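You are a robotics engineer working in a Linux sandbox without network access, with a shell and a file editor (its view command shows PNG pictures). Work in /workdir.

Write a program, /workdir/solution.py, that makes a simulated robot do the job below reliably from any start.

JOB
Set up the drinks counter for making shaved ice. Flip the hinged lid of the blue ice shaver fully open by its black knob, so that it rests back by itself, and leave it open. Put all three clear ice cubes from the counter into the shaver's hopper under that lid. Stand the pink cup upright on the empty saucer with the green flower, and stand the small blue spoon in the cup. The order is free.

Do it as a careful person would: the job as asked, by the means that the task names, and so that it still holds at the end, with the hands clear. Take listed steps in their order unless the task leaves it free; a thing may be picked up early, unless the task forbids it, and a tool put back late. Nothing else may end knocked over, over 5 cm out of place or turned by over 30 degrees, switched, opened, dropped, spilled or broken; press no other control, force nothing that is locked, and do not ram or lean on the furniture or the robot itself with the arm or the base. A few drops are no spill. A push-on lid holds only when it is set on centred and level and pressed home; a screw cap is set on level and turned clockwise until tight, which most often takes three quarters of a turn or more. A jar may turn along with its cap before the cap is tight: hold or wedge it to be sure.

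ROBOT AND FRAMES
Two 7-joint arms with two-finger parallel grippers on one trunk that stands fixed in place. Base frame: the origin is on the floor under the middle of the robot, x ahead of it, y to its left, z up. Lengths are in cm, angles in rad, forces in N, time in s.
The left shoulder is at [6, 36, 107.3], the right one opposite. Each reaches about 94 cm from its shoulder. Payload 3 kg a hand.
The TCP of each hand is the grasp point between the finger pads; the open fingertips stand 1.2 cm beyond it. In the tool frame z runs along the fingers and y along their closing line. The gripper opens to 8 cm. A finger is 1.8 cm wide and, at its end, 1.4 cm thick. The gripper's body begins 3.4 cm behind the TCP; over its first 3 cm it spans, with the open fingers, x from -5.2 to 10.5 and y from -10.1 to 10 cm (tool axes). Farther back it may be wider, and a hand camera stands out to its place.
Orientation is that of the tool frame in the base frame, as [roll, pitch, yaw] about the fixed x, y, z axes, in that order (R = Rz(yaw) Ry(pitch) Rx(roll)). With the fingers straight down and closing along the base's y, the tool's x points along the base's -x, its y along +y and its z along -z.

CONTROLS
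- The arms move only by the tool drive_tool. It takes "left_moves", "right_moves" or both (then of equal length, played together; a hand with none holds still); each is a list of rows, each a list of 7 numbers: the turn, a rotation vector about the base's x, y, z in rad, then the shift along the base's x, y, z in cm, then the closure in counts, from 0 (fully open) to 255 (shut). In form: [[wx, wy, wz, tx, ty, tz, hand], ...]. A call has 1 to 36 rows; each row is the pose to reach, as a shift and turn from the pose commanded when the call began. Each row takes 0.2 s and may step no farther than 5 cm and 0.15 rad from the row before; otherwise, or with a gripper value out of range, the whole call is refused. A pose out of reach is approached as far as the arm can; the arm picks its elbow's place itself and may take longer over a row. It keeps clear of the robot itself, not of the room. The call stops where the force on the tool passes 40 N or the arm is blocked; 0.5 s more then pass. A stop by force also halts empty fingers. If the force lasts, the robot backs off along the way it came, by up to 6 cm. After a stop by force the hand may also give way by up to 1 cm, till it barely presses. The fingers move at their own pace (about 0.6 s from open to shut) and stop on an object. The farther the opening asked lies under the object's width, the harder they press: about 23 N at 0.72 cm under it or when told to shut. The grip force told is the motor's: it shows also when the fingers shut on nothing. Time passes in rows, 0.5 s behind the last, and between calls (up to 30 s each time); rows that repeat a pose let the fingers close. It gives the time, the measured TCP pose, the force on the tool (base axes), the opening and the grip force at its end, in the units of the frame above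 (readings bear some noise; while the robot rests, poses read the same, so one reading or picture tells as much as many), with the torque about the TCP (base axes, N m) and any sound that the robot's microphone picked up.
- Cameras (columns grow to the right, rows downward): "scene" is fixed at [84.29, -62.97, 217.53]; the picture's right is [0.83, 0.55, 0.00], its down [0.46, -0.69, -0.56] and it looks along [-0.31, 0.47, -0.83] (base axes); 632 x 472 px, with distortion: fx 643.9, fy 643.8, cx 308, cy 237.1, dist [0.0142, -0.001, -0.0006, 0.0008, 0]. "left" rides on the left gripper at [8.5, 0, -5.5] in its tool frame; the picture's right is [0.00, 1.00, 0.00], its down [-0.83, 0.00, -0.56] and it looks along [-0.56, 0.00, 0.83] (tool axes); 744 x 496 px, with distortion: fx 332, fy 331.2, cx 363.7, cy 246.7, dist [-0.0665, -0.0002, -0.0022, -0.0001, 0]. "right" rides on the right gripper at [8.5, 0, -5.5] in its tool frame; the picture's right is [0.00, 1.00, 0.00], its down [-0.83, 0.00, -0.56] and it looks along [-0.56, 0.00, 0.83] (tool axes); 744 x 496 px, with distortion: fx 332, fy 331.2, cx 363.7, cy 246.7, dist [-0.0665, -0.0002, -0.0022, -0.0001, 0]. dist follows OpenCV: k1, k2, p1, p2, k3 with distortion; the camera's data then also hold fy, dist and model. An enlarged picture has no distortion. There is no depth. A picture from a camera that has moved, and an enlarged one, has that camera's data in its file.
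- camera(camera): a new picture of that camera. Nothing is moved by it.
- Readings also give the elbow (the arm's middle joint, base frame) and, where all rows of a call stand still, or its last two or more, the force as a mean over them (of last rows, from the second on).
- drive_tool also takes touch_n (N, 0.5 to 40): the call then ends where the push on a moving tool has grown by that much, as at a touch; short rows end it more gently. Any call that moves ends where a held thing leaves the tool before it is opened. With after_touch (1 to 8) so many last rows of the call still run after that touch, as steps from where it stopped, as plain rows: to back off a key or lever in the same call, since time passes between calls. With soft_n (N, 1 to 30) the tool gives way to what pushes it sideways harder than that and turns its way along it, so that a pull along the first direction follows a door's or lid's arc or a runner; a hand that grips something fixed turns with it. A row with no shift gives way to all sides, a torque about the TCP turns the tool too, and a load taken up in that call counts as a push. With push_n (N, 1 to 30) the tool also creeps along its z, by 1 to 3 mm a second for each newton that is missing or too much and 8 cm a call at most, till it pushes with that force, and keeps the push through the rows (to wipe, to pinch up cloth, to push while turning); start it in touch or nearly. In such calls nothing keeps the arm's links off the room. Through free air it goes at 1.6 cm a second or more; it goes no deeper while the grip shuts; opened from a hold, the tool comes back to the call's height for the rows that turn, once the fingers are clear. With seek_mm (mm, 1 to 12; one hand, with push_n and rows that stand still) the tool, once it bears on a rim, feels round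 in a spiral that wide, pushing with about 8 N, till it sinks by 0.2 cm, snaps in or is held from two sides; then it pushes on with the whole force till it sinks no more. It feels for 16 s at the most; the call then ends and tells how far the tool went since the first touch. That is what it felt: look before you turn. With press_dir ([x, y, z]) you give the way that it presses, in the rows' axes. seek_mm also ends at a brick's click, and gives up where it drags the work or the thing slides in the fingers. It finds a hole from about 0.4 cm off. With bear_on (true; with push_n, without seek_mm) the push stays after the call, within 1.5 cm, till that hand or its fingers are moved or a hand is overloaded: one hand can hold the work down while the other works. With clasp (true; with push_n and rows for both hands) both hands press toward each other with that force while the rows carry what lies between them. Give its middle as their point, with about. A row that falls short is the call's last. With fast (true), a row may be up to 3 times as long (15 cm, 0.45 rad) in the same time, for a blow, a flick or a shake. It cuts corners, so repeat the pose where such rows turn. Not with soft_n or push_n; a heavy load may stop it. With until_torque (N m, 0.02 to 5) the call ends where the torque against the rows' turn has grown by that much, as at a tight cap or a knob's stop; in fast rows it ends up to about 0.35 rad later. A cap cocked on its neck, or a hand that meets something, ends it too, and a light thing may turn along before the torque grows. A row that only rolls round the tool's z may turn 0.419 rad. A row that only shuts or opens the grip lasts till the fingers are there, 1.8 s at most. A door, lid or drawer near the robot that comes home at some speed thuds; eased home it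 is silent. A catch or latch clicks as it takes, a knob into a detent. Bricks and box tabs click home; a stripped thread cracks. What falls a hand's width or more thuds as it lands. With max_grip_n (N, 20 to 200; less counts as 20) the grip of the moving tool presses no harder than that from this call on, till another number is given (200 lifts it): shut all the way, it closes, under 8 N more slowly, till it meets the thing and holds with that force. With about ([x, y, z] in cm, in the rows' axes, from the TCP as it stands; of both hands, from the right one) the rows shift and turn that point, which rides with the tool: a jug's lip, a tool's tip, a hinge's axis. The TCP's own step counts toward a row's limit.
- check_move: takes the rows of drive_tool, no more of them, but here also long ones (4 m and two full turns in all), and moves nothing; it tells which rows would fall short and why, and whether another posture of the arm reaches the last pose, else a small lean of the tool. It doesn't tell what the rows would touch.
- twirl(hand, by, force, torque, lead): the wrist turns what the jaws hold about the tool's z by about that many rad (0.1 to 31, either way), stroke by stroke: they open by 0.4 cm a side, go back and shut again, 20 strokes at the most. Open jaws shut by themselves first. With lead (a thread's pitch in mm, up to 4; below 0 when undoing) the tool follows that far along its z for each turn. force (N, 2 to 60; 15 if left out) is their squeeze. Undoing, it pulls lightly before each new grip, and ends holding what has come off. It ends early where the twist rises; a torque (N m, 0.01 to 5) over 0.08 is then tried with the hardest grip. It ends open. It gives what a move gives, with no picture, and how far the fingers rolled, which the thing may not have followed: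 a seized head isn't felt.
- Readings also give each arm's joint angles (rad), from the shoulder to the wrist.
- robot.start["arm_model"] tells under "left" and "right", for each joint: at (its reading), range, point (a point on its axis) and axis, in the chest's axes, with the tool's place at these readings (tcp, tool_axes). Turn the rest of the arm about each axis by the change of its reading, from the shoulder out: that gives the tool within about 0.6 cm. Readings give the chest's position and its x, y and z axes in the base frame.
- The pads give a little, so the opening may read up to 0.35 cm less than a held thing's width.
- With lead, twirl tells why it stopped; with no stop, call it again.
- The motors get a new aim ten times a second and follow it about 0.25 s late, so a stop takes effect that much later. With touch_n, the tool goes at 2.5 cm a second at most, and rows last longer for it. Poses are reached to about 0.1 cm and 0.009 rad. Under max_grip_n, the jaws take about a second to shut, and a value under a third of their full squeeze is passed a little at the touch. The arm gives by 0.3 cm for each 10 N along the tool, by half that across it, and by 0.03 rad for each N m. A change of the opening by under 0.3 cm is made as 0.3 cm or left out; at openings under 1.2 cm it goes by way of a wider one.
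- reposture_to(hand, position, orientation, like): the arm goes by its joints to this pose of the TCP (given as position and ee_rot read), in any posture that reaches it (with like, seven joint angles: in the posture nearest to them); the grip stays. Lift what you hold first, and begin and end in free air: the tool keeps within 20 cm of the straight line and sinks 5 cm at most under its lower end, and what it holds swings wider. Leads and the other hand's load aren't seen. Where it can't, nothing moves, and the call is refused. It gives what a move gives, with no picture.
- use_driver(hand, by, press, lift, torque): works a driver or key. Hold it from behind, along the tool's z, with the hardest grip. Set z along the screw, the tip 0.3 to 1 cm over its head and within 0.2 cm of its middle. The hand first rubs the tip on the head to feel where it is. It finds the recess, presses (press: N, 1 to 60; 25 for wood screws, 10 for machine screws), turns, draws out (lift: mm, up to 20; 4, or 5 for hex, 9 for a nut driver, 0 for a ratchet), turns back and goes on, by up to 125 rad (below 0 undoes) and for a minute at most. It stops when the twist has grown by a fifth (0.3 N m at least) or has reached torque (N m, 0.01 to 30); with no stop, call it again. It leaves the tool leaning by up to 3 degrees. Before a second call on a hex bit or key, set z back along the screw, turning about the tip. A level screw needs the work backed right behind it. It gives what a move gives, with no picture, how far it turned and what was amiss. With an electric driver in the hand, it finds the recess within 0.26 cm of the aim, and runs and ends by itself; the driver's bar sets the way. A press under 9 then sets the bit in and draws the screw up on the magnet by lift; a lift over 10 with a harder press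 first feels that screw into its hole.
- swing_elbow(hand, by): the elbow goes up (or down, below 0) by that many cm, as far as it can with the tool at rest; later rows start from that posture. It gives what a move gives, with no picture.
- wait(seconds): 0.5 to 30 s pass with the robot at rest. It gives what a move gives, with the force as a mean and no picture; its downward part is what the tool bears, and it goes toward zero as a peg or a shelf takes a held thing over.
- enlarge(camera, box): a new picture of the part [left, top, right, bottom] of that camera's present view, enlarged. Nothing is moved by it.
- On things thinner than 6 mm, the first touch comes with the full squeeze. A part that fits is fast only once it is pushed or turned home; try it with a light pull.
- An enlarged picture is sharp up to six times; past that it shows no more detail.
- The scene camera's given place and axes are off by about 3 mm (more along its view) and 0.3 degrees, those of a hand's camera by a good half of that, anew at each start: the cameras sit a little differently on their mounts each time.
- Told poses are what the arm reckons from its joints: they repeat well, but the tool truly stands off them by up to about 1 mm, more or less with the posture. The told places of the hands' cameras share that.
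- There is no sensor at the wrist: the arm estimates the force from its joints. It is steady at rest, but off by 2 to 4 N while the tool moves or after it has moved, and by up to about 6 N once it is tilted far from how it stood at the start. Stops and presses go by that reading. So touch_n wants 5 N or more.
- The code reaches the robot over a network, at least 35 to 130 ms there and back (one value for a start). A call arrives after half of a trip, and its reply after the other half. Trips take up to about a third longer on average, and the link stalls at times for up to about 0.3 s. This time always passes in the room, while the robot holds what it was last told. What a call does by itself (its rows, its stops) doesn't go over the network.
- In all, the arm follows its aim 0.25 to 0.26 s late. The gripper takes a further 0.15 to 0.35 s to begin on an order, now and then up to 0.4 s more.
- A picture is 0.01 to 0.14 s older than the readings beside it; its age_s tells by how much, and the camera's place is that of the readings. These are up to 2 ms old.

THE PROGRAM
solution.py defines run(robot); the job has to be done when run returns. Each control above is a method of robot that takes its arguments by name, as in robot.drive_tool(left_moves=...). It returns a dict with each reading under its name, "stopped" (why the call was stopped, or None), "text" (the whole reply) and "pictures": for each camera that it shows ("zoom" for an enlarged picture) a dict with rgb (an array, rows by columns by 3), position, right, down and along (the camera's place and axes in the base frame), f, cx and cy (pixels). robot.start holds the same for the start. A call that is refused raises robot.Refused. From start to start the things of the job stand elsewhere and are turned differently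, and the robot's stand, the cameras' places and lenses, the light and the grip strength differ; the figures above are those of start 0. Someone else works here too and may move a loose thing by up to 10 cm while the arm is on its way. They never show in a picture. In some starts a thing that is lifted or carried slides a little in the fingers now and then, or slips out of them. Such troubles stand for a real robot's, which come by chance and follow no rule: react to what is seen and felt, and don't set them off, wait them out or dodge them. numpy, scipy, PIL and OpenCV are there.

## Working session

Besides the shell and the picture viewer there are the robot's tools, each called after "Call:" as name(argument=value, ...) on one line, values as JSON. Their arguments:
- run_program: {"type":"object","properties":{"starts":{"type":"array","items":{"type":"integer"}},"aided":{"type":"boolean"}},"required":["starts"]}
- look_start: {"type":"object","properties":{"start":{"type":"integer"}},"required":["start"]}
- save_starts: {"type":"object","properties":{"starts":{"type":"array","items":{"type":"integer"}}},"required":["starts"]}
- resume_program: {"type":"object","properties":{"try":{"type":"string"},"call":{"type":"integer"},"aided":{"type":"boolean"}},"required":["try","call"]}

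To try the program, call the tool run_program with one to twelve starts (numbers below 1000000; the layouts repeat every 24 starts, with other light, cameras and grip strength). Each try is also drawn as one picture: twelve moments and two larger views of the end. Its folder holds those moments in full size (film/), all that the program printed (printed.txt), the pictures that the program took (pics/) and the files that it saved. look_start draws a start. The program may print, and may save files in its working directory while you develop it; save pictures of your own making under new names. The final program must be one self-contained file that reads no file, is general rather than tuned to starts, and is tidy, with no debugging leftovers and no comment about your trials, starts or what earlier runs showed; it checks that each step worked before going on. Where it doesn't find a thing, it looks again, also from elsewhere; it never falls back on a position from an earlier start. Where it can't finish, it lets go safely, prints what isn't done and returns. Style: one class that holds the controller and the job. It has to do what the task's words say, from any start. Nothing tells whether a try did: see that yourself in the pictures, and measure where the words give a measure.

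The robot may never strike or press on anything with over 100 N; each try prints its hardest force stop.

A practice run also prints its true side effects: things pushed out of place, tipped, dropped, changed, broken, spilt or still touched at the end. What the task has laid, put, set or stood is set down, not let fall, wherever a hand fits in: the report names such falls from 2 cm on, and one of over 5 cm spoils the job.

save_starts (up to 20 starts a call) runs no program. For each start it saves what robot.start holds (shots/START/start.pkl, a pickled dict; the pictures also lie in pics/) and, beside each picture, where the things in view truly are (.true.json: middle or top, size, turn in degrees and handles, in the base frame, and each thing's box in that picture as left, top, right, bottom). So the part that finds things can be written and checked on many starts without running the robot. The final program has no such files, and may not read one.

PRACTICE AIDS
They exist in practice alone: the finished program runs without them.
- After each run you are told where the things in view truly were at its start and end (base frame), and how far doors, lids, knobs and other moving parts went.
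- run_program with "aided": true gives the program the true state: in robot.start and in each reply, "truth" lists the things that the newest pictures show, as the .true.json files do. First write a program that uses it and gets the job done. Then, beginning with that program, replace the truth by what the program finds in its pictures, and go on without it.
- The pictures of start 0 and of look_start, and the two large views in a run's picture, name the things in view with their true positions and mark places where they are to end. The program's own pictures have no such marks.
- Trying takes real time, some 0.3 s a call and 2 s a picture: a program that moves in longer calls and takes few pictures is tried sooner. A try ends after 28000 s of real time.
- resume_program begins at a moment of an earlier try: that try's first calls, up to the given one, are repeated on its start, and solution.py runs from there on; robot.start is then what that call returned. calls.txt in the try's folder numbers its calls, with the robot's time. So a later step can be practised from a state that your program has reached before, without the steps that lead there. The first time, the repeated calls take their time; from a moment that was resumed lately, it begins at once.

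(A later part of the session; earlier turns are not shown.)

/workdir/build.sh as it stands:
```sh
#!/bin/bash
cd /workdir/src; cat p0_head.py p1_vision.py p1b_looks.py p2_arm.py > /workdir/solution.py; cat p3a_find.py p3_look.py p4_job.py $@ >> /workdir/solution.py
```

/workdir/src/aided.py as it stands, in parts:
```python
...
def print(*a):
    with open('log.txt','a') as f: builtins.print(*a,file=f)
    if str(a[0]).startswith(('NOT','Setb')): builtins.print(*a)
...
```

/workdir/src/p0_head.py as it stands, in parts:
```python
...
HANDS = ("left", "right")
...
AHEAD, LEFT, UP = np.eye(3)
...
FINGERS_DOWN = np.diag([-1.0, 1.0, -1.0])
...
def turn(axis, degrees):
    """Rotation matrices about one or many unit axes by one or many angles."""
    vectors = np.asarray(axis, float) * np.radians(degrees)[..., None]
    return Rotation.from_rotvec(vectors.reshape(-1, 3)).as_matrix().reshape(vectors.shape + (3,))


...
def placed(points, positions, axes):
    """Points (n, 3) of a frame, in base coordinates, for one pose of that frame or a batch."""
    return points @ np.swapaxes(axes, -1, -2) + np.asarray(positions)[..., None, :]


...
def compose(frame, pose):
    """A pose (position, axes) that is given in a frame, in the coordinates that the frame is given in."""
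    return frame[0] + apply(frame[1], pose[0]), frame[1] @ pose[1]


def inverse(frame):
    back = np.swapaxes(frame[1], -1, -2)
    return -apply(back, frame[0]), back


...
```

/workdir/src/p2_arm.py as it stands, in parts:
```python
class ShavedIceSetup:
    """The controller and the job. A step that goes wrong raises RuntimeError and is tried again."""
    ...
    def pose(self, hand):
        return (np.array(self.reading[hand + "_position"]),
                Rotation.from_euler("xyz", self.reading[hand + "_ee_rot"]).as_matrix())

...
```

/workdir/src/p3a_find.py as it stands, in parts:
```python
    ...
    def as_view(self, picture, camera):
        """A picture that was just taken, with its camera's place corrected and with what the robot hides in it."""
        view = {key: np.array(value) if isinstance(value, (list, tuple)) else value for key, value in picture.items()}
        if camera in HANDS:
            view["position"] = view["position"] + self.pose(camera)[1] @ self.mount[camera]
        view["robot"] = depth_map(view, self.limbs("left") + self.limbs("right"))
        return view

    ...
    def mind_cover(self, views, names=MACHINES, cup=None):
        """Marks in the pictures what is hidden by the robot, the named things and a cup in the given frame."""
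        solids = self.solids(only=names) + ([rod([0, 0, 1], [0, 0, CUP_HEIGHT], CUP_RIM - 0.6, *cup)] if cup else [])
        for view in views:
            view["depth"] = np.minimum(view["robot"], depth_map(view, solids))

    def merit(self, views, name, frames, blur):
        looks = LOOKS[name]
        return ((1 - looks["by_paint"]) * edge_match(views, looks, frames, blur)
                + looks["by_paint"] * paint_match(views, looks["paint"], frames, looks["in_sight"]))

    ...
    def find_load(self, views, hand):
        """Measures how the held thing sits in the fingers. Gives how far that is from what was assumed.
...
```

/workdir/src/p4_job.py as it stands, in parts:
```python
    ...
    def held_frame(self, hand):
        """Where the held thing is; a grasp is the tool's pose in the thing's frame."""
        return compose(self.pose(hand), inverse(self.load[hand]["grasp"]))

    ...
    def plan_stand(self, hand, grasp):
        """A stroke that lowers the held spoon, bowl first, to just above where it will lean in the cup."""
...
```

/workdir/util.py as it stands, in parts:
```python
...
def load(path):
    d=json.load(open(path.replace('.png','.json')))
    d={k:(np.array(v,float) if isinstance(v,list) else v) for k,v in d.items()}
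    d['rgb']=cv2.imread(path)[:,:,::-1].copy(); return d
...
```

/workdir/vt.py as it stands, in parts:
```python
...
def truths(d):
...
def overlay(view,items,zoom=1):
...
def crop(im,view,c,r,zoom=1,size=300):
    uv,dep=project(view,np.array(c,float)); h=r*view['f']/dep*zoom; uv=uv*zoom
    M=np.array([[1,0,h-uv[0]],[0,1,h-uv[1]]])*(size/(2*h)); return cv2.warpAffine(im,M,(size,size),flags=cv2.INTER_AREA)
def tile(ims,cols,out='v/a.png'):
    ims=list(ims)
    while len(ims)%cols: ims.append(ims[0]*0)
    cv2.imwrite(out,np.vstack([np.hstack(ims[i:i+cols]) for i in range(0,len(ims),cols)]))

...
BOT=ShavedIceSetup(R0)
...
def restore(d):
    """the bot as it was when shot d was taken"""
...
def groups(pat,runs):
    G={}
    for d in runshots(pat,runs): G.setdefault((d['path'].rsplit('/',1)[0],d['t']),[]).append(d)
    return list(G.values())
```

Call:
resume_program(try="023_start154", call=123, aided=true)

```text
start 154: the program ran to its end; ended at 207 s after 3 calls; force stops 0; side effects: enamel spoon is still touched; picture: runs/025_start154/film.png
truly, at the start (base frame, cm): ice shaver lid middle [59.8, -13.0, 116.5], turned to -0.0 degrees (shut 0.0, open 110.0); ice cube middle [57.8, 8.5, 91.3], turned -88.0 degrees; ice cube middle [37.2, 2.7, 91.3], turned 44.0 degrees; ice cube middle [70.2, 9.0, 91.3], turned -111.0 degrees; sundae cup middle [47.0, -31.2, 93.3], turned -172.0 degrees; talavera saucer middle [40.1, 22.3, 91.0], turned -151.0 degrees; enamel spoon middle [36.2, -17.8, 90.2], turned 68.0 degrees; sundae cup top [47.0, -31.2, 90.4], turned -172.0 degrees; ice shaver crank middle [60.0, -23.5, 114.4], turned to 0.0 degrees (shut 0.0, open 360.0); rotary grater crank middle [70.9, 25.0, 110.9], turned to 0.0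 degrees (shut 0.0, open 360.0); rotary grater middle [62.5, 25.0, 102.7], turned -90.0 degrees
truly, at the end (base frame, cm): ice shaver lid middle [67.8, -13.0, 121.9], turned to 110.0 degrees (shut 0.0, open 110.0); ice cube middle [62.8, -14.0, 111.8], turned -7.0 degrees; ice shaver hopper top [60.0, -13.0, 110.4], turned -90.0 degrees; ice cube middle [60.0, -13.3, 111.7], turned 154.0 degrees; ice cube middle [57.2, -12.8, 111.8], turned -117.0 degrees; sundae cup middle [39.8, 22.3, 94.3], turned -165.0 degrees; talavera saucer middle [40.1, 22.3, 91.0], turned -151.0 degrees; enamel spoon middle [35.3, 19.7, 104.2], turned 30.0 degrees; sundae cup top [39.8, 22.3, 91.4], turned -165.0 degrees; rotary grater middle [62.5, 25.0, 102.7], turned -90.0 degrees; cheese chunk middle [44.1, 46.4, 92.5], turned 90.0 degrees; cheese chunk middle [48.3, 47.1, 92.5], turned 90.0 degrees; talavera saucer middle [45.9, 48.0, 91.0], turned -55.0 degrees; rotary grater crank middle [70.9, 25.0, 110.9], turned to 0.0 degrees (shut 0.0, open 360.0); cheese chunk middle [45.6, 50.5, 92.5], turned 90.0 degrees; ice shaver crank middle [60.0, -23.5, 114.4], turned to -0.0 degrees (shut 0.0, open 360.0)
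truly, parts that move: ice shaver lid turns from 0 (shut) to 110 (open) degrees: -0 at the start, -0 to 110 on the way, 110 at the end; ice shaver crank turns from 0 (shut) to 360 (open) degrees: 0 at the start, 0 to 0 on the way, -0 at the end; rotary grater crank turns from 0 (shut) to 360 (open) degrees: 0 at the start, 0 to 0 on the way, 0 at the end; fourth drinks drawer slides from 0 (shut) to 340 (open) mm: 0 at the start, 0 to 0 on the way, 0 at the end; third drinks drawer slides from 0 (shut) to 340 (open) mm: 0 at the start, 0 to 0 on the way, 0 at the end
left [{'name': 'enamel spoon', 'centre': [35.3, 19.7, 104.3], 'size': [14.1, 2.8, 0.4], 'yaw': 30.0, 'tilt': 57, 'foot_top_z': [98.2, 110.3]}]
right [{'name': 'enamel spoon', 'centre': [35.3, 19.7, 104.3], 'size': [14.1, 2.8, 0.4], 'yaw': 30.0, 'tilt': 57, 'foot_top_z': [98.2, 110.3]}]
{'stopped': None, 't': 207.3, 'left_position': [33.94, 18.91, 109.24], 'left_ee_rot': [3.14, 0.574, 0.526], 'left_contact_force': [1.1, -1.5, -1.7], 'left_mean force': [1.11, -1.58, -1.49], 'left_moment': [0.21, 0.21, 0.09], 'left_grip_width': 0.89, 'left_grip_force': 39.7, 'left_joint angles': [0.977, -0.583, -0.599, 2.503, 0.175, 1.449, -2.154], 'left_elbow': [3.3, 48.31, 137.39], 'right_position': [29.86, -38.13, 138.58], 'right_ee_rot': [3.138, 0.33, -2.209], 'right_contact_force': [-0.2, -0.6, -0.4], 'right_mean force': [-0.17, -0.57, -0.37], 'right_moment': [0.08, 0.12, -0.09], 'right_grip_width': 3.05, 'right_grip_force': 0.1, 'right_joint angles': [-0.178, -0.887, -0.086, 2.033, 0.248, 1.855, -1.082], 'right_elbow': [-13.1, -33.3, 133.6], 'chest position': [-0.0, -0.01, 107.29], 'chest axes': [[1.0, 0.0, 0.0], [0.0, 1.0, 0.0], [0.0, 0.0, 1.0]]}
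```

Call:
resume_program(try="023_start154", call=126, aided=true)

```text
start 154: the program ran to its end; ended at 209 s after 3 calls; force stops 0; side effects: enamel spoon is still touched; picture: runs/026_start154/film.png
truly, at the start (base frame, cm): ice shaver lid middle [59.8, -13.0, 116.5], turned to -0.0 degrees (shut 0.0, open 110.0); ice cube middle [57.8, 8.5, 91.3], turned -88.0 degrees; ice cube middle [37.2, 2.7, 91.3], turned 44.0 degrees; ice cube middle [70.2, 9.0, 91.3], turned -111.0 degrees; sundae cup middle [47.0, -31.2, 93.3], turned -172.0 degrees; talavera saucer middle [40.1, 22.3, 91.0], turned -151.0 degrees; enamel spoon middle [36.2, -17.8, 90.2], turned 68.0 degrees; sundae cup top [47.0, -31.2, 90.4], turned -172.0 degrees; ice shaver crank middle [60.0, -23.5, 114.4], turned to 0.0 degrees (shut 0.0, open 360.0); rotary grater crank middle [70.9, 25.0, 110.9], turned to 0.0 degrees (shut 0.0, open 360.0); rotary grater middle [62.5, 25.0, 102.7], turned -90.0 degrees
truly, at the end (base frame, cm): ice shaver lid middle [67.8, -13.0, 121.9], turned to 110.0 degrees (shut 0.0, open 110.0); ice cube middle [62.8, -14.0, 111.8], turned -7.0 degrees; ice shaver hopper top [60.0, -13.0, 110.4], turned -90.0 degrees; ice cube middle [60.0, -13.3, 111.7], turned 154.0 degrees; ice cube middle [57.2, -12.8, 111.8], turned -117.0 degrees; sundae cup middle [39.8, 22.3, 94.3], turned -165.0 degrees; talavera saucer middle [40.1, 22.3, 91.0], turned -151.0 degrees; enamel spoon middle [36.9, 20.8, 104.4], turned 30.0 degrees; sundae cup top [39.8, 22.3, 91.4], turned -165.0 degrees; rotary grater middle [62.5, 25.0, 102.7], turned -90.0 degrees; cheese chunk middle [44.1, 46.4, 92.5], turned 90.0 degrees; cheese chunk middle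 [48.3, 47.1, 92.5], turned 90.0 degrees; talavera saucer middle [45.9, 48.0, 91.0], turned -55.0 degrees; rotary grater crank middle [70.9, 25.0, 110.9], turned to 0.0 degrees (shut 0.0, open 360.0); cheese chunk middle [45.6, 50.5, 92.5], turned 90.0 degrees; ice shaver crank middle [60.0, -23.5, 114.4], turned to -0.0 degrees (shut 0.0, open 360.0)
truly, parts that move: ice shaver lid turns from 0 (shut) to 110 (open) degrees: -0 at the start, -0 to 110 on the way, 110 at the end; ice shaver crank turns from 0 (shut) to 360 (open) degrees: 0 at the start, 0 to 0 on the way, -0 at the end; rotary grater crank turns from 0 (shut) to 360 (open) degrees: 0 at the start, 0 to 0 on the way, 0 at the end
left [{'name': 'enamel spoon', 'centre': [37.0, 20.8, 104.4], 'size': [14.1, 2.8, 0.4], 'yaw': 30.0, 'tilt': 45, 'foot_top_z': [99.3, 109.5]}]
right [{'name': 'enamel spoon', 'centre': [37.0, 20.8, 104.4], 'size': [14.1, 2.8, 0.4], 'yaw': 30.0, 'tilt': 45, 'foot_top_z': [99.3, 109.5]}]
{'stopped': None, 't': 209.1, 'left_position': [34.37, 19.32, 109.17], 'left_ee_rot': [-3.133, 0.379, 0.515], 'left_contact_force': [2.4, -2.0, -1.7], 'left_mean force': [2.37, -2.01, -1.75], 'left_moment': [0.13, 0.17, -0.12], 'left_grip_width': 0.89, 'left_grip_force': 40.3, 'left_joint angles': [0.935, -0.635, -0.496, 2.543, 0.04, 1.37, -2.087], 'left_elbow': [1.5, 48.71, 136.99], 'right_position': [29.85, -38.14, 138.58], 'right_ee_rot': [3.138, 0.33, -2.209], 'right_contact_force': [0.1, -0.8, -0.5], 'right_mean force': [0.15, -0.75, -0.52], 'right_moment': [0.11, 0.11, -0.06], 'right_grip_width': 3.05, 'right_grip_force': 0.0, 'right_joint angles': [-0.178, -0.887, -0.086, 2.033, 0.248, 1.855, -1.082], 'right_elbow': [-13.1, -33.3, 133.6], 'chest position': [-0.0, -0.01, 107.29], 'chest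 axes': [[1.0, 0.0, 0.0], [0.0, 1.0, 0.0], [0.0, 0.0, 1.0]]}
```

```bash
cd /workdir && ./build.sh && ls runs/025_start154 runs/026_start154 && cat > t40.py <<'EOF'
from vt import *
import json,pickle,sys
from PIL import Image
def pic(n):
    d=json.load(open('runs/023_start154/pics/%s.json'%n)); d['rgb']=np.array(Image.open('runs/023_start154/pics/%s.png'%n).convert('RGB')); return d
shot=sorted(glob.glob('runs/024_start154/shot*look_at_spoon_and_cup_*.pkl'))[0]
d=pickle.load(open(shot,'rb'))
def setup(k):
    b=BOT; b.mount=d['mount']
    for key,v in d['state'].items(): setattr(b,key,list(v) if isinstance(v,list) else v)
    b.reading=pickle.load(open('runs/02%d_start154/probe.pkl'%(5+k),'rb'))['wait']; b.aim={h:b.pose(h) for h in HANDS}
    return [b.as_view(pic(n),c) for n,c in ((('150_left','left'),('151_zoom','right')),(('154_left','left'),('155_zoom','right')))[k]]
def grasp_of(along,lean,flip):
    R=turn(LEFT,-lean)@turn(UP,flip)@FINGERS_DOWN; tips=placed(np.array([[-0.9,0,1.2],[0.9,0,1.2]]),np.zeros(3),R)
    return np.array([along-tips[:,0].mean(),0,-0.2-tips[:,2].min()]),R
def show(f): return f[0],'tilt %.1f'%np.degrees(np.arcsin(-f[1][2,0])),'yaw %.0f'%np.degrees(np.arctan2(f[1][1,0],f[1][0,0]))
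if __name__=='__main__':
    b=BOT; setup(0); print(b.cup,b.front,b.end,b.grater[0])
    for al in (-3.5,-4.8):
        for fl in (0,180):
            for le in (12,-15): print(al,le,fl,show(compose(b.pose('left'),inverse(grasp_of(al,le,fl)))))
EOF
python3 t40.py
```

```text
runs/025_start154:
calls.txt
film
film.png
pics
printed.txt
probe.pkl
solution.py

runs/026_start154:
calls.txt
film
film.png
pics
printed.txt
probe.pkl
solution.py
(array([39.84, 22.27, 91.  ]), array([[1., 0., 0.],
       [0., 1., 0.],
       [0., 0., 1.]])) 31.5 -35.50299091339508 [63.88 25.02 90.  ]
-3.5 12 0 (array([ 30.55,  16.94, 109.49]), 'tilt -20.9', 'yaw -150')
-3.5 -15 0 (array([ 31.33,  17.39, 110.81]), 'tilt -47.9', 'yaw -150')
-3.5 12 180 (array([ 35.53,  19.83, 105.77]), 'tilt 44.9', 'yaw 30')
-3.5 -15 180 (array([ 36.25,  20.25, 107.13]), 'tilt 17.9', 'yaw 30')
-4.8 12 0 (array([ 29.5 ,  16.33, 109.96]), 'tilt -20.9', 'yaw -150')
-4.8 -15 0 (array([ 30.57,  16.95, 111.77]), 'tilt -47.9', 'yaw -150')
-4.8 12 180 (array([ 36.33,  20.29, 104.85]), 'tilt 44.9', 'yaw 30')
-4.8 -15 180 (array([ 37.32,  20.87, 106.73]), 'tilt 17.9', 'yaw 30')
```

```bash
cd /workdir && cat > t41.py <<'EOF'
from t40 import *
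b=BOT; g0=grasp_of(-4.8,12,180)
for seed in range(8):
    b.random=np.random.default_rng(seed)
    V=setup(0); b.spoon=None
    b.load={'left':dict(name='spoon',shape=SPOON_BALLS,widths=(0.3,1.4),grasp=g0,first_grasp=g0),'right':None}
    s0=b.find_load(V,'left'); f0=b.held_frame('left'); p0=b.plan_stand('left',b.load['left']['grasp'])
    V=setup(1); b.spoon=None
    s1=b.find_load(V,'left'); f1=b.held_frame('left'); p1=b.plan_stand('left',b.load['left']['grasp'])
    print(seed,'%.2f'%s0,show(f0),p0 and round(p0['cost'],2),'| %.2f'%s1,show(f1),p1 and round(p1['cost'],2), b.load['left']['grasp'][0])
EOF
python3 t41.py
```

```text
0 2.66 (array([ 35.14,  19.58, 104.49]), 'tilt 56.5', 'yaw 30') 0.53 | 0.14 (array([ 36.45,  20.49, 104.78]), 'tilt 45.2', 'yaw 31') 0.52 [-4.8  0.1  1.4]
1 2.68 (array([ 35.18,  19.56, 104.44]), 'tilt 56.6', 'yaw 31') 0.53 | 1.73 (array([ 37.05,  20.81, 105.27]), 'tilt 38.3', 'yaw 30') 0.56 [-4.82  0.09  1.15]
2 2.67 (array([ 35.14,  19.58, 104.51]), 'tilt 56.6', 'yaw 30') 0.55 | 0.29 (array([ 36.49,  20.47, 104.72]), 'tilt 44.3', 'yaw 30') 0.46 [-4.84 -0.04  1.51]
3 2.66 (array([ 35.17,  19.6 , 104.45]), 'tilt 56.5', 'yaw 30') 0.53 | 0.75 (array([ 36.53,  20.54, 105.04]), 'tilt 41.8', 'yaw 31') 0.52 [-4.6   0.04  1.42]
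4 2.69 (array([ 35.14,  19.63, 104.49]), 'tilt 56.8', 'yaw 30') 0.56 | 10.73 (array([ 39.92,  22.33, 108.76]), 'tilt -3.0', 'yaw 29') None [-6.29  0.02  0.73]
5 2.69 (array([ 35.15,  19.59, 104.47]), 'tilt 56.6', 'yaw 30') 0.53 | 0.19 (array([ 36.44,  20.54, 104.76]), 'tilt 46.2', 'yaw 29') 0.5 [-4.84 -0.08  1.32]
6 2.61 (array([ 35.15,  19.58, 104.42]), 'tilt 55.8', 'yaw 30') 0.5 | 0.21 (array([ 36.49,  20.54, 104.72]), 'tilt 45.2', 'yaw 29') 0.52 [-4.88 -0.02  1.41]
7 2.67 (array([ 35.18,  19.61, 104.41]), 'tilt 56.5', 'yaw 30') 0.52 | 11.75 (array([ 40.82,  22.77, 108.87]), 'tilt -7.3', 'yaw 27') None [-7.22 -0.11  1.23]
```

```bash
cd /workdir && sed -n 95,192p src/p1_vision.py && cat > t42.py <<'EOF'
from t40 import *
b=BOT; g0=grasp_of(-4.8,12,180)
V=setup(1); b.spoon=None; tool=b.pose('left'); ag=compose(tool,inverse(g0)); about=tool[0],ag[1]
b.mind_cover(V,["shaver","lid","grater"]); ims=[]; fr=[]
for seed in range(14):
    b.random=np.random.default_rng(seed)
    still=b.fit(V,'spoon',ag,[0.12,0.08,0.12,1,2,1],(0.2,0.1),about)
    slid=b.fit(V,'spoon',ag,LOOKS['spoon']['play'],(0.5,0.25,0.1),about,first_tries=4000)
    one=lambda f:[round(float(b.merit([v],'spoon',(f[0][None],f[1][None]),0.1)[0]),2) for v in V]
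    print(seed,'still %.2f'%still[1],show(still[0])[1],'slid %.2f'%slid[1],show(slid[0]),one(slid[0])); fr.append(slid[0])
fr.sort(key=lambda f:f[1][2,0])
for v in V:
    im=overlay(v,[('spoon',fr[0],(0,255,0)),('spoon',fr[-1],(0,0,255))]); m=(v['depth']<900).astype(np.uint8)
    m=cv2.resize(m,im.shape[1::-1],interpolation=cv2.INTER_NEAREST); im[cv2.morphologyEx(m,cv2.MORPH_GRADIENT,np.ones((3,3)))>0]=(0,255,255)
    ims.append(cv2.resize(im,(744,496)))
tile(ims,2)
EOF
rm -f v/a.png; python3 t42.py
```

```text
def ring(radius, height):
    return circle(radius, height, 36)[np.arange(-1, 36)]


def square(middle, half):
    return middle + np.sqrt(2) * half * heading(np.arange(45, 406, 90))


def block(low, high, bevel=0.0):
    """Corners of a block with bevelled edges."""
    middle, half = np.add(high, low) / 2, np.subtract(high, low) / 2
    signs = combinations(*[(-1, 1)] * 3).T
    return np.concatenate([middle + signs * (half - bevel * (1 - axis)) for axis in np.eye(3)[:3 if bevel else 1]])


def roller(start, end, radius):
    """Corners of a cylinder."""
    start, end = np.array(start, float), np.array(end, float)
    around = circle(radius, 0, 16) @ axes_along(end - start, ASKEW).T
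    return np.r_[start + around, end + around]


def depth_map(view, solids):
    """For each pixel, how far the sight is free before it meets the box round one of the solids."""
    height, width = view["rgb"].shape[:2]
    x, y = np.meshgrid(np.arange(2, width, 5) - view["cx"], np.arange(2, height, 5) - view["cy"])
    bend = view.get("dist", [0.0])[0] * (x * x + y * y) / view["f"] ** 2
    sideways = (x[..., None] * view["right"] + y[..., None] * view["down"]) / view["f"]
    rays = view["along"] + sideways * (1 - bend + 3 * bend ** 2)[..., None]
    depth = np.full(x.shape, 999.0)
    for centre, axes, half, _ in solids:
        eye, pace = (view["position"] - centre) @ axes, 1 / (rays @ axes + 1e-9)
        enter = np.maximum.reduce(np.moveaxis(-eye * pace - half * np.abs(pace), -1, 0))
        leave = np.minimum.reduce(np.moveaxis(-eye * pace + half * np.abs(pace), -1, 0))
        depth = np.where((0 < enter) & (enter < leave), np.minimum(depth, enter), depth)
    return cv2.resize(depth.astype(np.float32), (width, height), interpolation=cv2.INTER_NEAREST)


def pixels_per_cm(view, positions):
    return view["f"] / np.linalg.norm(np.reshape(positions, (-1, 3)).mean(0) - view["position"])


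def unhidden(view, pixels, depth):
    return look_up(view["depth"], pixels.reshape(-1, 2)).reshape(depth.shape) > np.where(depth > 2, depth - 1.2, np.inf)


def edge_match(views, looks, frames, blur):
    """For a batch of frames, how well the outline that a thing would have lies on edges in the pictures.

    Parts that are out of sight do not count, unless all pictures together show less than one outline.
    """
    positions, axes = frames
    middles, spans, first, second = np.moveaxis(looks["edges"], 1, 0)
    matched, in_sight, whole = np.zeros(len(positions)), np.zeros(len(positions)), np.inf
    for view in views:
        scale = pixels_per_cm(view, positions)
        eye = apply(np.swapaxes(axes, 1, 2), view["position"] - positions)
        facing = [eye @ normals.T > np.sum(middles * normals, 1) for normals in (first, second)]
        frame, piece = np.nonzero(facing[0] != facing[1])
        (start, depth), (end, _) = (project(view, placed(middles + side * spans, positions, axes)[frame, piece])
                                    for side in (-0.5, 0.5))
        length, pixels = np.linalg.norm(end - start, axis=1) + 1e-6, (start + end) / 2
        right, down = (end - start).T / length * np.where(facing[0][frame, piece], 1, -1)
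        field = look_up(edge_map(view, blur * scale, looks["faint"]), pixels).T
        match = field[0] * (right * right - down * down) + field[1] * 2 * right * down
        if "ice" in looks["paint"]:
            rise = look_up(blue_slope(view, max(blur, 0.15) * scale), pixels).T
            match = (match + np.tanh(rise[0] * down - rise[1] * right)) / 2
        weight = length * unhidden(view, pixels, depth) / np.sqrt(scale)
        matched += np.bincount(frame, match * weight, len(positions))
        in_sight += np.bincount(frame, weight, len(positions))
        whole = min(whole, np.sqrt(scale) * np.linalg.norm(spans, axis=1)[piece].sum() / len(positions))
    return matched / np.maximum(in_sight, looks["in_sight"] * whole)


def paint_match(views, paints, frames, least_in_sight=0.0):
    """For a batch of frames, the share of a thing's painted spots in sight that show their paint."""
    count = sum(len(spots) for spots in paints.values())
    matched, in_sight, whole = 0.0, 0.0, []
    for view, (name, spots) in itertools.product(views, paints.items()):
        scale = pixels_per_cm(view, frames[0])
        pixels, depth = project(view, placed(spots, *frames))
        weight = np.sqrt(scale) * unhidden(view, pixels, depth)
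        matched += np.sum(weight * look_up(paint_map(view, name, scale), pixels.reshape(-1, 2)).reshape(depth.shape), 1)
        in_sight += weight.sum(1)
        whole.append(np.sqrt(scale) * count)
    return matched / np.maximum(in_sight, max(1 + count, least_in_sight * min(whole, default=0)))


def distinct(found):
    """Of frames with their merits, the best one at each place, the best of all first."""
    kept = []
    for frame, merit in sorted(found, key=lambda pair: -pair[1]):
        if all(np.linalg.norm(frame[0] - other[0]) > 2.3 for other, _ in kept):
            kept.append((frame, merit))
    return kept


0 still 0.52 tilt 35.8 slid 0.67 (array([ 40.11,  22.37, 108.45]), 'tilt -4.4', 'yaw 29') [0.56, -0.01]
1 still 0.73 tilt 45.3 slid 0.63 (array([ 41.97,  23.33, 108.3 ]), 'tilt -4.5', 'yaw 29') [0.41, 0.01]
2 still 0.73 tilt 45.3 slid 0.65 (array([ 39.81,  22.29, 108.63]), 'tilt 1.7', 'yaw 28') [0.59, 0.01]
3 still 0.74 tilt 45.2 slid 0.69 (array([ 39.85,  22.31, 108.78]), 'tilt -1.7', 'yaw 28') [0.61, 0.01]
4 still 0.51 tilt 37.8 slid 0.65 (array([ 40.2 ,  22.47, 108.38]), 'tilt -3.7', 'yaw 28') [0.54, -0.0]
5 still 0.52 tilt 38.2 slid 0.67 (array([ 40.52,  22.47, 108.62]), 'tilt 1.6', 'yaw 29') [0.49, 0.01]
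6 still 0.52 tilt 42.3 slid 0.66 (array([ 39.85,  22.23, 108.45]), 'tilt -1.9', 'yaw 29') [0.53, 0.01]
7 still 0.51 tilt 38.3 slid 0.68 (array([ 39.42,  22.08, 108.56]), 'tilt -4.1', 'yaw 28') [0.57, 0.04]
8 still 0.57 tilt 43.7 slid 0.62 (array([ 42.23,  23.52, 108.44]), 'tilt -2.4', 'yaw 29') [0.4, -0.0]
9 still 0.68 tilt 44.1 slid 0.73 (array([ 40.41,  22.56, 108.61]), 'tilt -4.0', 'yaw 28') [0.52, 0.01]
10 still 0.51 tilt 38.3 slid 0.68 (array([ 40.31,  22.56, 108.64]), 'tilt -1.1', 'yaw 28') [0.54, 0.01]
11 still 0.70 tilt 45.5 slid 0.65 (array([ 39.3 ,  21.84, 108.54]), 'tilt -2.8', 'yaw 28') [0.65, 0.03]
12 still 0.74 tilt 45.2 slid 0.68 (array([ 39.74,  22.22, 108.71]), 'tilt -1.4', 'yaw 29') [0.6, 0.01]
13 still 0.73 tilt 45.2 slid 0.68 (array([ 40.38,  22.6 , 108.88]), 'tilt 3.9', 'yaw 28') [0.55, 0.0]
```

View /workdir/v/a.png

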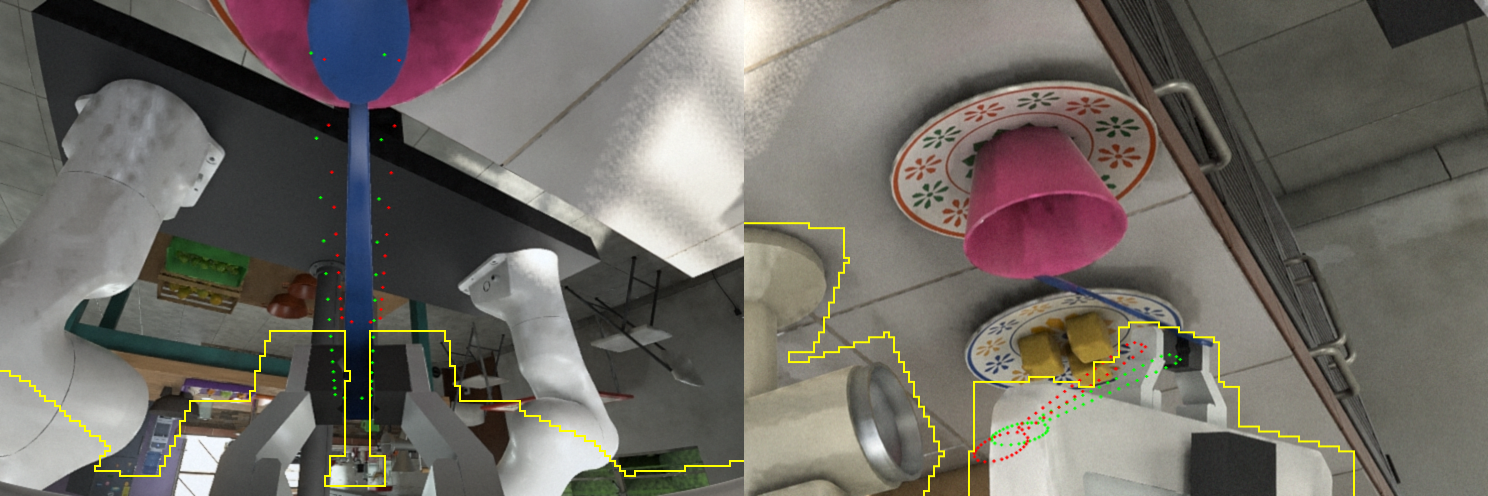

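```bash
cd /workdir && cat data.py | head -40; ls -d runs/*/ | sed 's/_start.*//' | sort -u | tr '\n' ' '; ls runs/*/shot*look_at_spoon_and_cup* | sed 's/_start.*//' | sort | uniq -c | tr '\n' ' '; cat > t43.py <<'EOF'
from vt import *
import pickle
b=BOT
def cases(tag='look_at_spoon_and_cup',name='spoon'):
    for run in sorted(glob.glob('runs/01[0-9]_*')+glob.glob('runs/02[0-9]_*')):
        for G in groups(tag,run):
            yield run,G
if __name__=='__main__':
  seen={}
  for run,G in cases():
    d=G[0]
    if 'state' not in d: continue
    hand=[h for h in HANDS if d['load'][h]]
    if not hand or 'first_grasp' not in d['load'][hand[0]]: continue
    hand=hand[0]; T=[t for g in G for t in truths(g).get('spoon',[])]
    if not T: continue
    tool=d['poses'][hand]; ag=compose(tool,inverse(d['load'][hand]['first_grasp']))
    t=T[0]; piv=np.degrees(np.arcsin(-t[1][2,0]))-np.degrees(np.arcsin(-ag[1][2,0]))
    g=(tool[0]-t[0])@t[1]; g0=d['load'][hand]['first_grasp'][0]
    if abs(piv)>3 or abs(g[0]-g0[0])>0.5: print(run[5:],d['t'],len(G),hand,'pivot %.0f'%piv,'tcp in spoon',g,g0)
    seen[run]=1
  print(len(seen))
EOF
python3 t43.py
```

```text
import glob,json,pickle,numpy as np,cv2
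from shotlib import shot
def startshots(n):
    st=pickle.load(open(f'shots/{n}/start.pkl','rb')); out=[]
    for c,v in st['pictures'].items():
        t=json.load(open(f'shots/{n}/pics/000_{c}.true.json'))
        v={k:(np.array(x,float) if isinstance(x,(list,tuple)) else x) for k,x in v.items()}
        out.append(dict(view=v,truth=t if isinstance(t,list) else t['things'],camera=c,tag='start',path=f'shots/{n}/{c}'))
    return out
def runshots(pat,runs='runs/01*'): return (shot(p) for p in sorted(glob.glob(f'{runs}/shot*_{pat}*.pkl')))
def things(d,name): return [t for t in d['truth'] if t['name']==name and 'centre' in t]
runs/003 runs/004 runs/005 runs/006 runs/007 runs/008 runs/009 runs/010 runs/011 runs/012 runs/013 runs/014 runs/015 runs/017 runs/018 runs/019 runs/020 runs/021 runs/022 runs/023 runs/024 runs/025 runs/026      38 runs/011      24 runs/012      26 runs/013      32 runs/017       4 runs/019      28 runs/020      32 runs/021       8 runs/024 012_start62 240.7 2 right pivot 4 tcp in spoon [-4.13 -0.54  0.92] [-4.01  0.    1.27]
012_start65 242.3 2 right pivot 3 tcp in spoon [-5.36 -0.45  0.98] [-5.31  0.    1.27]
013_start78 316.6 2 right pivot 3 tcp in spoon [-5.38 -0.5   1.02] [-5.31  0.    1.27]
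013_start81 243.2 2 right pivot 4 tcp in spoon [-5.58 -0.52  0.82] [-5.54  0.    1.3 ]
017_start89 250.6 2 right pivot 4 tcp in spoon [-5.4  -0.52  0.91] [-5.31  0.    1.27]
017_start92 223.1 2 left pivot 5 tcp in spoon [-4.99 -0.04  1.5 ] [-5.31  0.    1.27]
017_start94 220.4 2 left pivot 11 tcp in spoon [-5.44  0.04  1.31] [-5.31  0.    1.27]
017_start94 222.4 2 left pivot 10 tcp in spoon [-5.42 -0.02  1.33] [-5.31  0.    1.27]
017_start95 214.5 2 right pivot 3 tcp in spoon [-3.21  0.06  1.17] [-3.75  0.    1.16]
017_start95 216.3 2 right pivot 3 tcp in spoon [-3.21 -0.08  1.23] [-3.75  0.    1.16]
020_start113 270.8 2 right pivot 7 tcp in spoon [-5.05 -0.46  0.89] [-5.31  0.    1.27]
021_start110 257.5 2 left pivot 4 tcp in spoon [-5.1  -0.09  1.42] [-5.31  0.    1.27]
021_start124 216.3 2 left pivot 5 tcp in spoon [-4.68  0.01  1.39] [-5.31  0.    1.27]
021_start124 218.1 2 left pivot 6 tcp in spoon [-4.75 -0.15  1.3 ] [-5.31  0.    1.27]
021_start126 275.5 2 right pivot 8 tcp in spoon [-4.98 -0.58  0.99] [-5.31  0.    1.27]
021_start127 229.9 2 left pivot 4 tcp in spoon [-4.77 -0.03  1.17] [-5.05  0.    1.16]
021_start127 231.9 2 left pivot 4 tcp in spoon [-4.74 -0.01  1.13] [-5.05  0.    1.16]
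021_start129 259.8 2 right pivot 4 tcp in spoon [-5.76 -0.42  0.86] [-5.54  0.    1.3 ]
64
```

```bash
cd /workdir && cat > t44.py <<'EOF'
import glob,json,re,sys,numpy as np
from PIL import Image,ImageDraw
# hover pictures (hand camera low over the counter) after the cup is set
for run in ['022_start139','022_start140','023_start147','023_start149','023_start152']:
    out=[]
    for j in sorted(glob.glob('runs/%s/pics/*.json'%run)):
        d=json.load(open(j))
        if 'zoom' in j or 'scene' in j: continue
        out.append((j.split('/')[-1][:-5],np.round(d['position']).astype(int).tolist()))
    print(run,' '.join('%s%s'%(n,str(p).replace(' ','')) for n,p in out if int(n[:3])>115 and p[2]<115))
EOF
python3 t44.py
```

```text
022_start139 118_right[40,-37,107] 125_right[41,16,105] 140_left[40,-4,107] 163_left[44,-10,107] 173_left[45,28,109]
022_start140 118_left[28,-29,103] 126_left[33,20,100] 148_left[19,-20,101] 174_left[21,-16,101]
023_start147 118_right[45,-1,107] 126_right[34,26,105] 142_left[53,-3,103] 169_right[39,-2,106] 179_right[43,21,109]
023_start149 121_left[21,-25,107] 128_left[34,21,104] 148_left[36,5,107] 167_right[24,-9,101] 194_right[30,-5,101]
023_start152 121_left[44,-11,107] 128_left[39,39,105] 144_right[59,-27,100] 170_right[44,-5,106] 197_right[45,-1,106] 207_right[45,30,109] 210_right[45,30,110]
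```

```bash
cd /workdir && rm -f v/a.png && python3 - <<'EOF'
import glob
from PIL import Image,ImageDraw
rows=[('022_start139',140),('022_start140',148),('023_start147',142),('023_start149',167),('023_start152',144),('023_start152',170)]
W=Image.new('RGB',(1500,333*6))
for r,(run,n) in enumerate(rows):
    P=sorted(glob.glob('runs/%s/pics/*.png'%run)); num=lambda p:int(p.split('/')[-1][:3])
    before=[p for p in P if num(p)<n and 'scene' in p][-1]; hover=[p for p in P if num(p)==n][0]; after=[p for p in P if num(p)>n and 'scene' in p][0]
    for c,p in enumerate((before,hover,after)):
        im=Image.open(p).convert('RGB')
        if 'scene' in p: im=im.crop((100,130,540,423))
        im=im.resize((500,333)); ImageDraw.Draw(im).text((4,4),run+' '+p.split('/')[-1],fill=(255,255,0)); W.paste(im,(c*500,r*333))
W.resize((1200,1598)).save('v/a.png')
EOF
sed -n 112,175p runs/023_start152/calls.txt | awk '{printf "%s %s %s | ", $1,$2,$4}'
```

```text
112 187.3 reposture_to | 113 188.9 reposture_to | 114 189.8 drive_tool | 115 192.6 reposture_to | 116 192.7 camera | 117 193.9 drive_tool | 118 197.2 drive_tool | 119 199.6 drive_tool | 120 200.4 drive_tool | 121 201.6 drive_tool | 122 203.0 drive_tool | 123 207.4 drive_tool | 124 208.4 drive_tool | 125 210.9 reposture_to | 126 211.0 camera | 127 213.4 reposture_to | 128 213.5 camera | 129 217.4 reposture_to | 130 220.2 reposture_to | 131 220.3 camera | 132 222.1 reposture_to | 133 222.2 camera | 134 222.3 camera | 135 233.4 reposture_to | 136 234.6 drive_tool | 137 237.0 reposture_to | 138 237.1 camera | 139 239.6 drive_tool | 140 243.0 drive_tool | 141 245.4 drive_tool | 142 246.1 drive_tool | 143 247.5 drive_tool | 144 248.9 drive_tool | 145 250.4 reposture_to | 146 251.5 drive_tool | 147 254.3 reposture_to | 148 254.4 camera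 | 149 256.5 reposture_to | 150 256.5 camera | 151 258.6 reposture_to | 152 260.3 reposture_to | 153 263.2 reposture_to | 154 263.3 camera | 155 265.2 reposture_to | 156 265.3 camera | 157 265.4 camera | 158 276.4 reposture_to | 159 277.4 drive_tool | 160 279.9 reposture_to | 161 280.0 camera | 162 282.4 drive_tool | 163 285.8 drive_tool | 164 288.0 drive_tool | 165 288.8 drive_tool | 166 290.0 drive_tool | 167 291.4 drive_tool | 168 293.1 reposture_to | 169 295.1 reposture_to | 170 295.1 camera | 171 295.2 enlarge | 172 297.2 reposture_to | 173 297.3 camera | 174 297.4 enlarge | 175 302.0 drive_tool | 
```

View /workdir/v/a.png

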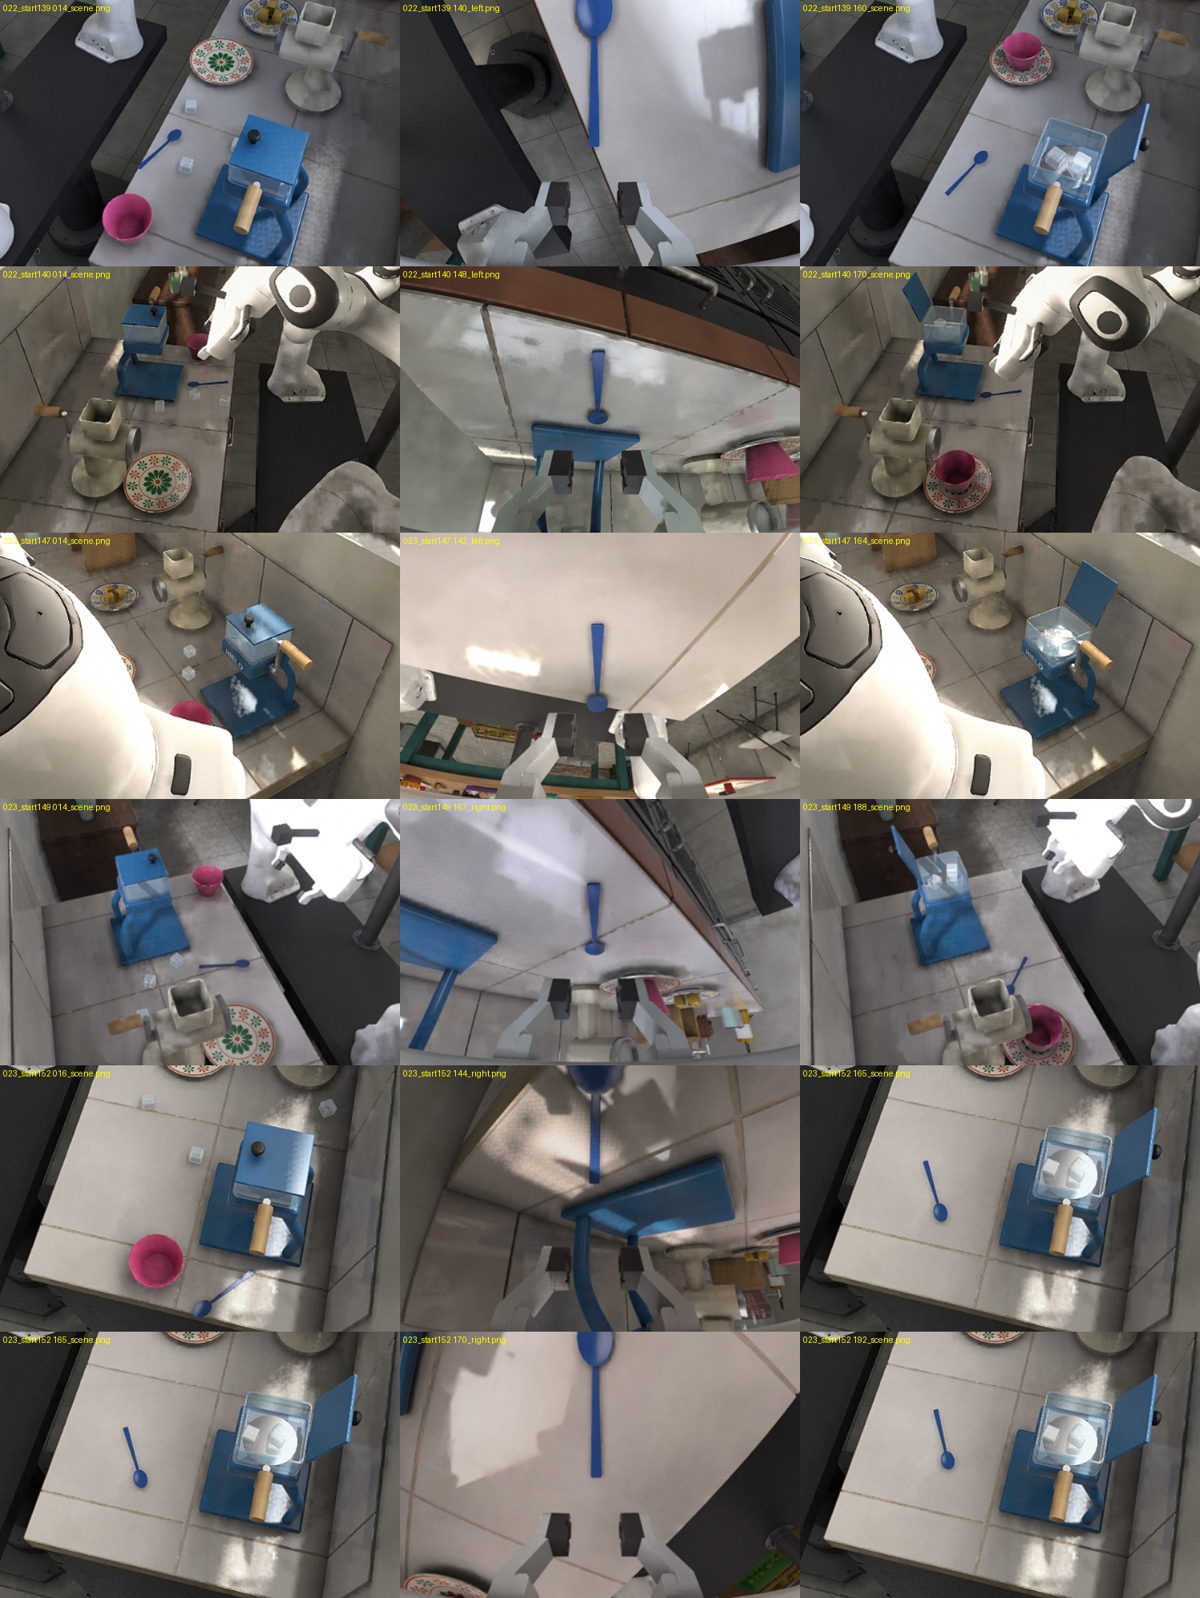

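```bash
cd /workdir && cat > t45.py <<'EOF'
# held-thing fit: variants on logged looks with simulated sag / slide
import sys,pickle
from t43 import *
import t40
b=BOT
class V(ShavedIceSetup):
    def merit(self,views,name,frames,blur):
        if getattr(self,'apart',False): return np.mean([ShavedIceSetup.merit(self,[v],name,frames,blur) for v in views],0)
        return ShavedIceSetup.merit(self,views,name,frames,blur)
b.__class__=V
def cands(views,hand):
    load,assumed,tool=b.load[hand],b.held_frame(hand),b.pose(hand)
    name,ag=load['name'],compose(tool,inverse(load['first_grasp'])); about=tool[0],ag[1] if name=='spoon' else tool[1]
    b.mind_cover(views,["shaver","lid","grater"]); out={'ag':(ag,0,0,[0]*len(views))}
    for ap in (False,True):
        b.apart=ap
        r={'still':b.fit(views,name,ag,[0.12,0.08,0.12,1,2,1],(0.2,0.1),about),'slid':b.fit(views,name,ag,LOOKS[name]['play'],(0.5,0.25,0.1),about,first_tries=4000)}
        b.apart=False
        for k,(f,m) in r.items():
            F=f[0][None],f[1][None]
            out[k+'A'*ap]=(f,float(m),float(b.merit(views,name,F,0.1)[0]),[float(b.merit([v],name,F,0.1)[0]) for v in views])
    return out
def tiperr(f,t,name):
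    P=np.array([[7,0,0],[-7,0,0]]) if name=='spoon' else np.array([[0,0,0.]])
    return float(np.linalg.norm(placed(P,*f)-placed(P,*t),axis=1).max())
R=[]; part=int(sys.argv[1])
def trial(label,views,hand,truth,perts):
    g=b.load[hand]['first_grasp']; tool=b.pose(hand); ag=compose(tool,inverse(g))
    for piv,sl in perts:
        # pretend that it was gripped otherwise, so that it has sagged by piv and slid by sl
        rot=turn(ag[1][:,1],-float(piv)); f=(tool[0]+rot@(ag[0]-tool[0]-sl*ag[1][:,0]),rot@ag[1])
        b.load[hand]['first_grasp']=b.load[hand]['grasp']=compose(inverse(f),tool)
        c=cands(views,hand); R.append((label,piv,sl,{k:(tiperr(v[0],truth,'spoon'),)+v[1:] for k,v in c.items()}))
    b.load[hand]['first_grasp']=g
n=0
for run,G in cases():
    d=G[0]
    if 'state' not in d: continue
    hand=[h for h in HANDS if d['load'][h]]
    if not hand or 'first_grasp' not in d['load'][hand[0]]: continue
    hand=hand[0]; T=[t for g in G for t in truths(g).get('spoon',[])]
    if not T: continue
    n+=1
    if n%2!=part: continue
    views=[restore(g) for g in G]
    trial('%s@%s'%(run[5:],d['t']),views,hand,T[0],[(0,0),(12,0),(28,0.8),(5,-1.5)])
views=t40.setup(part); b.spoon=None; g0=t40.grasp_of(-4.8,12,180)
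b.load={'left':dict(name='spoon',shape=SPOON_BALLS,widths=(0.3,1.4),grasp=g0,first_grasp=g0),'right':None}
truth=[(np.array([35.15,19.58,104.48]),turn(UP,30.)@turn(LEFT,56.6)),(np.array([36.47,20.5,104.76]),turn(UP,30.)@turn(LEFT,45.2))][part]
trial('154_%d'%part,views,'left',truth,[(0,0)]*10)
pickle.dump(R,open('t45_%d.pkl'%part,'wb'))
EOF
export OMP_NUM_THREADS=1 OPENBLAS_NUM_THREADS=1; time (python3 t45.py 0 & python3 t45.py 1; wait)
```

```text
real	1m5.810s
user	2m2.049s
sys	0m5.995s
```

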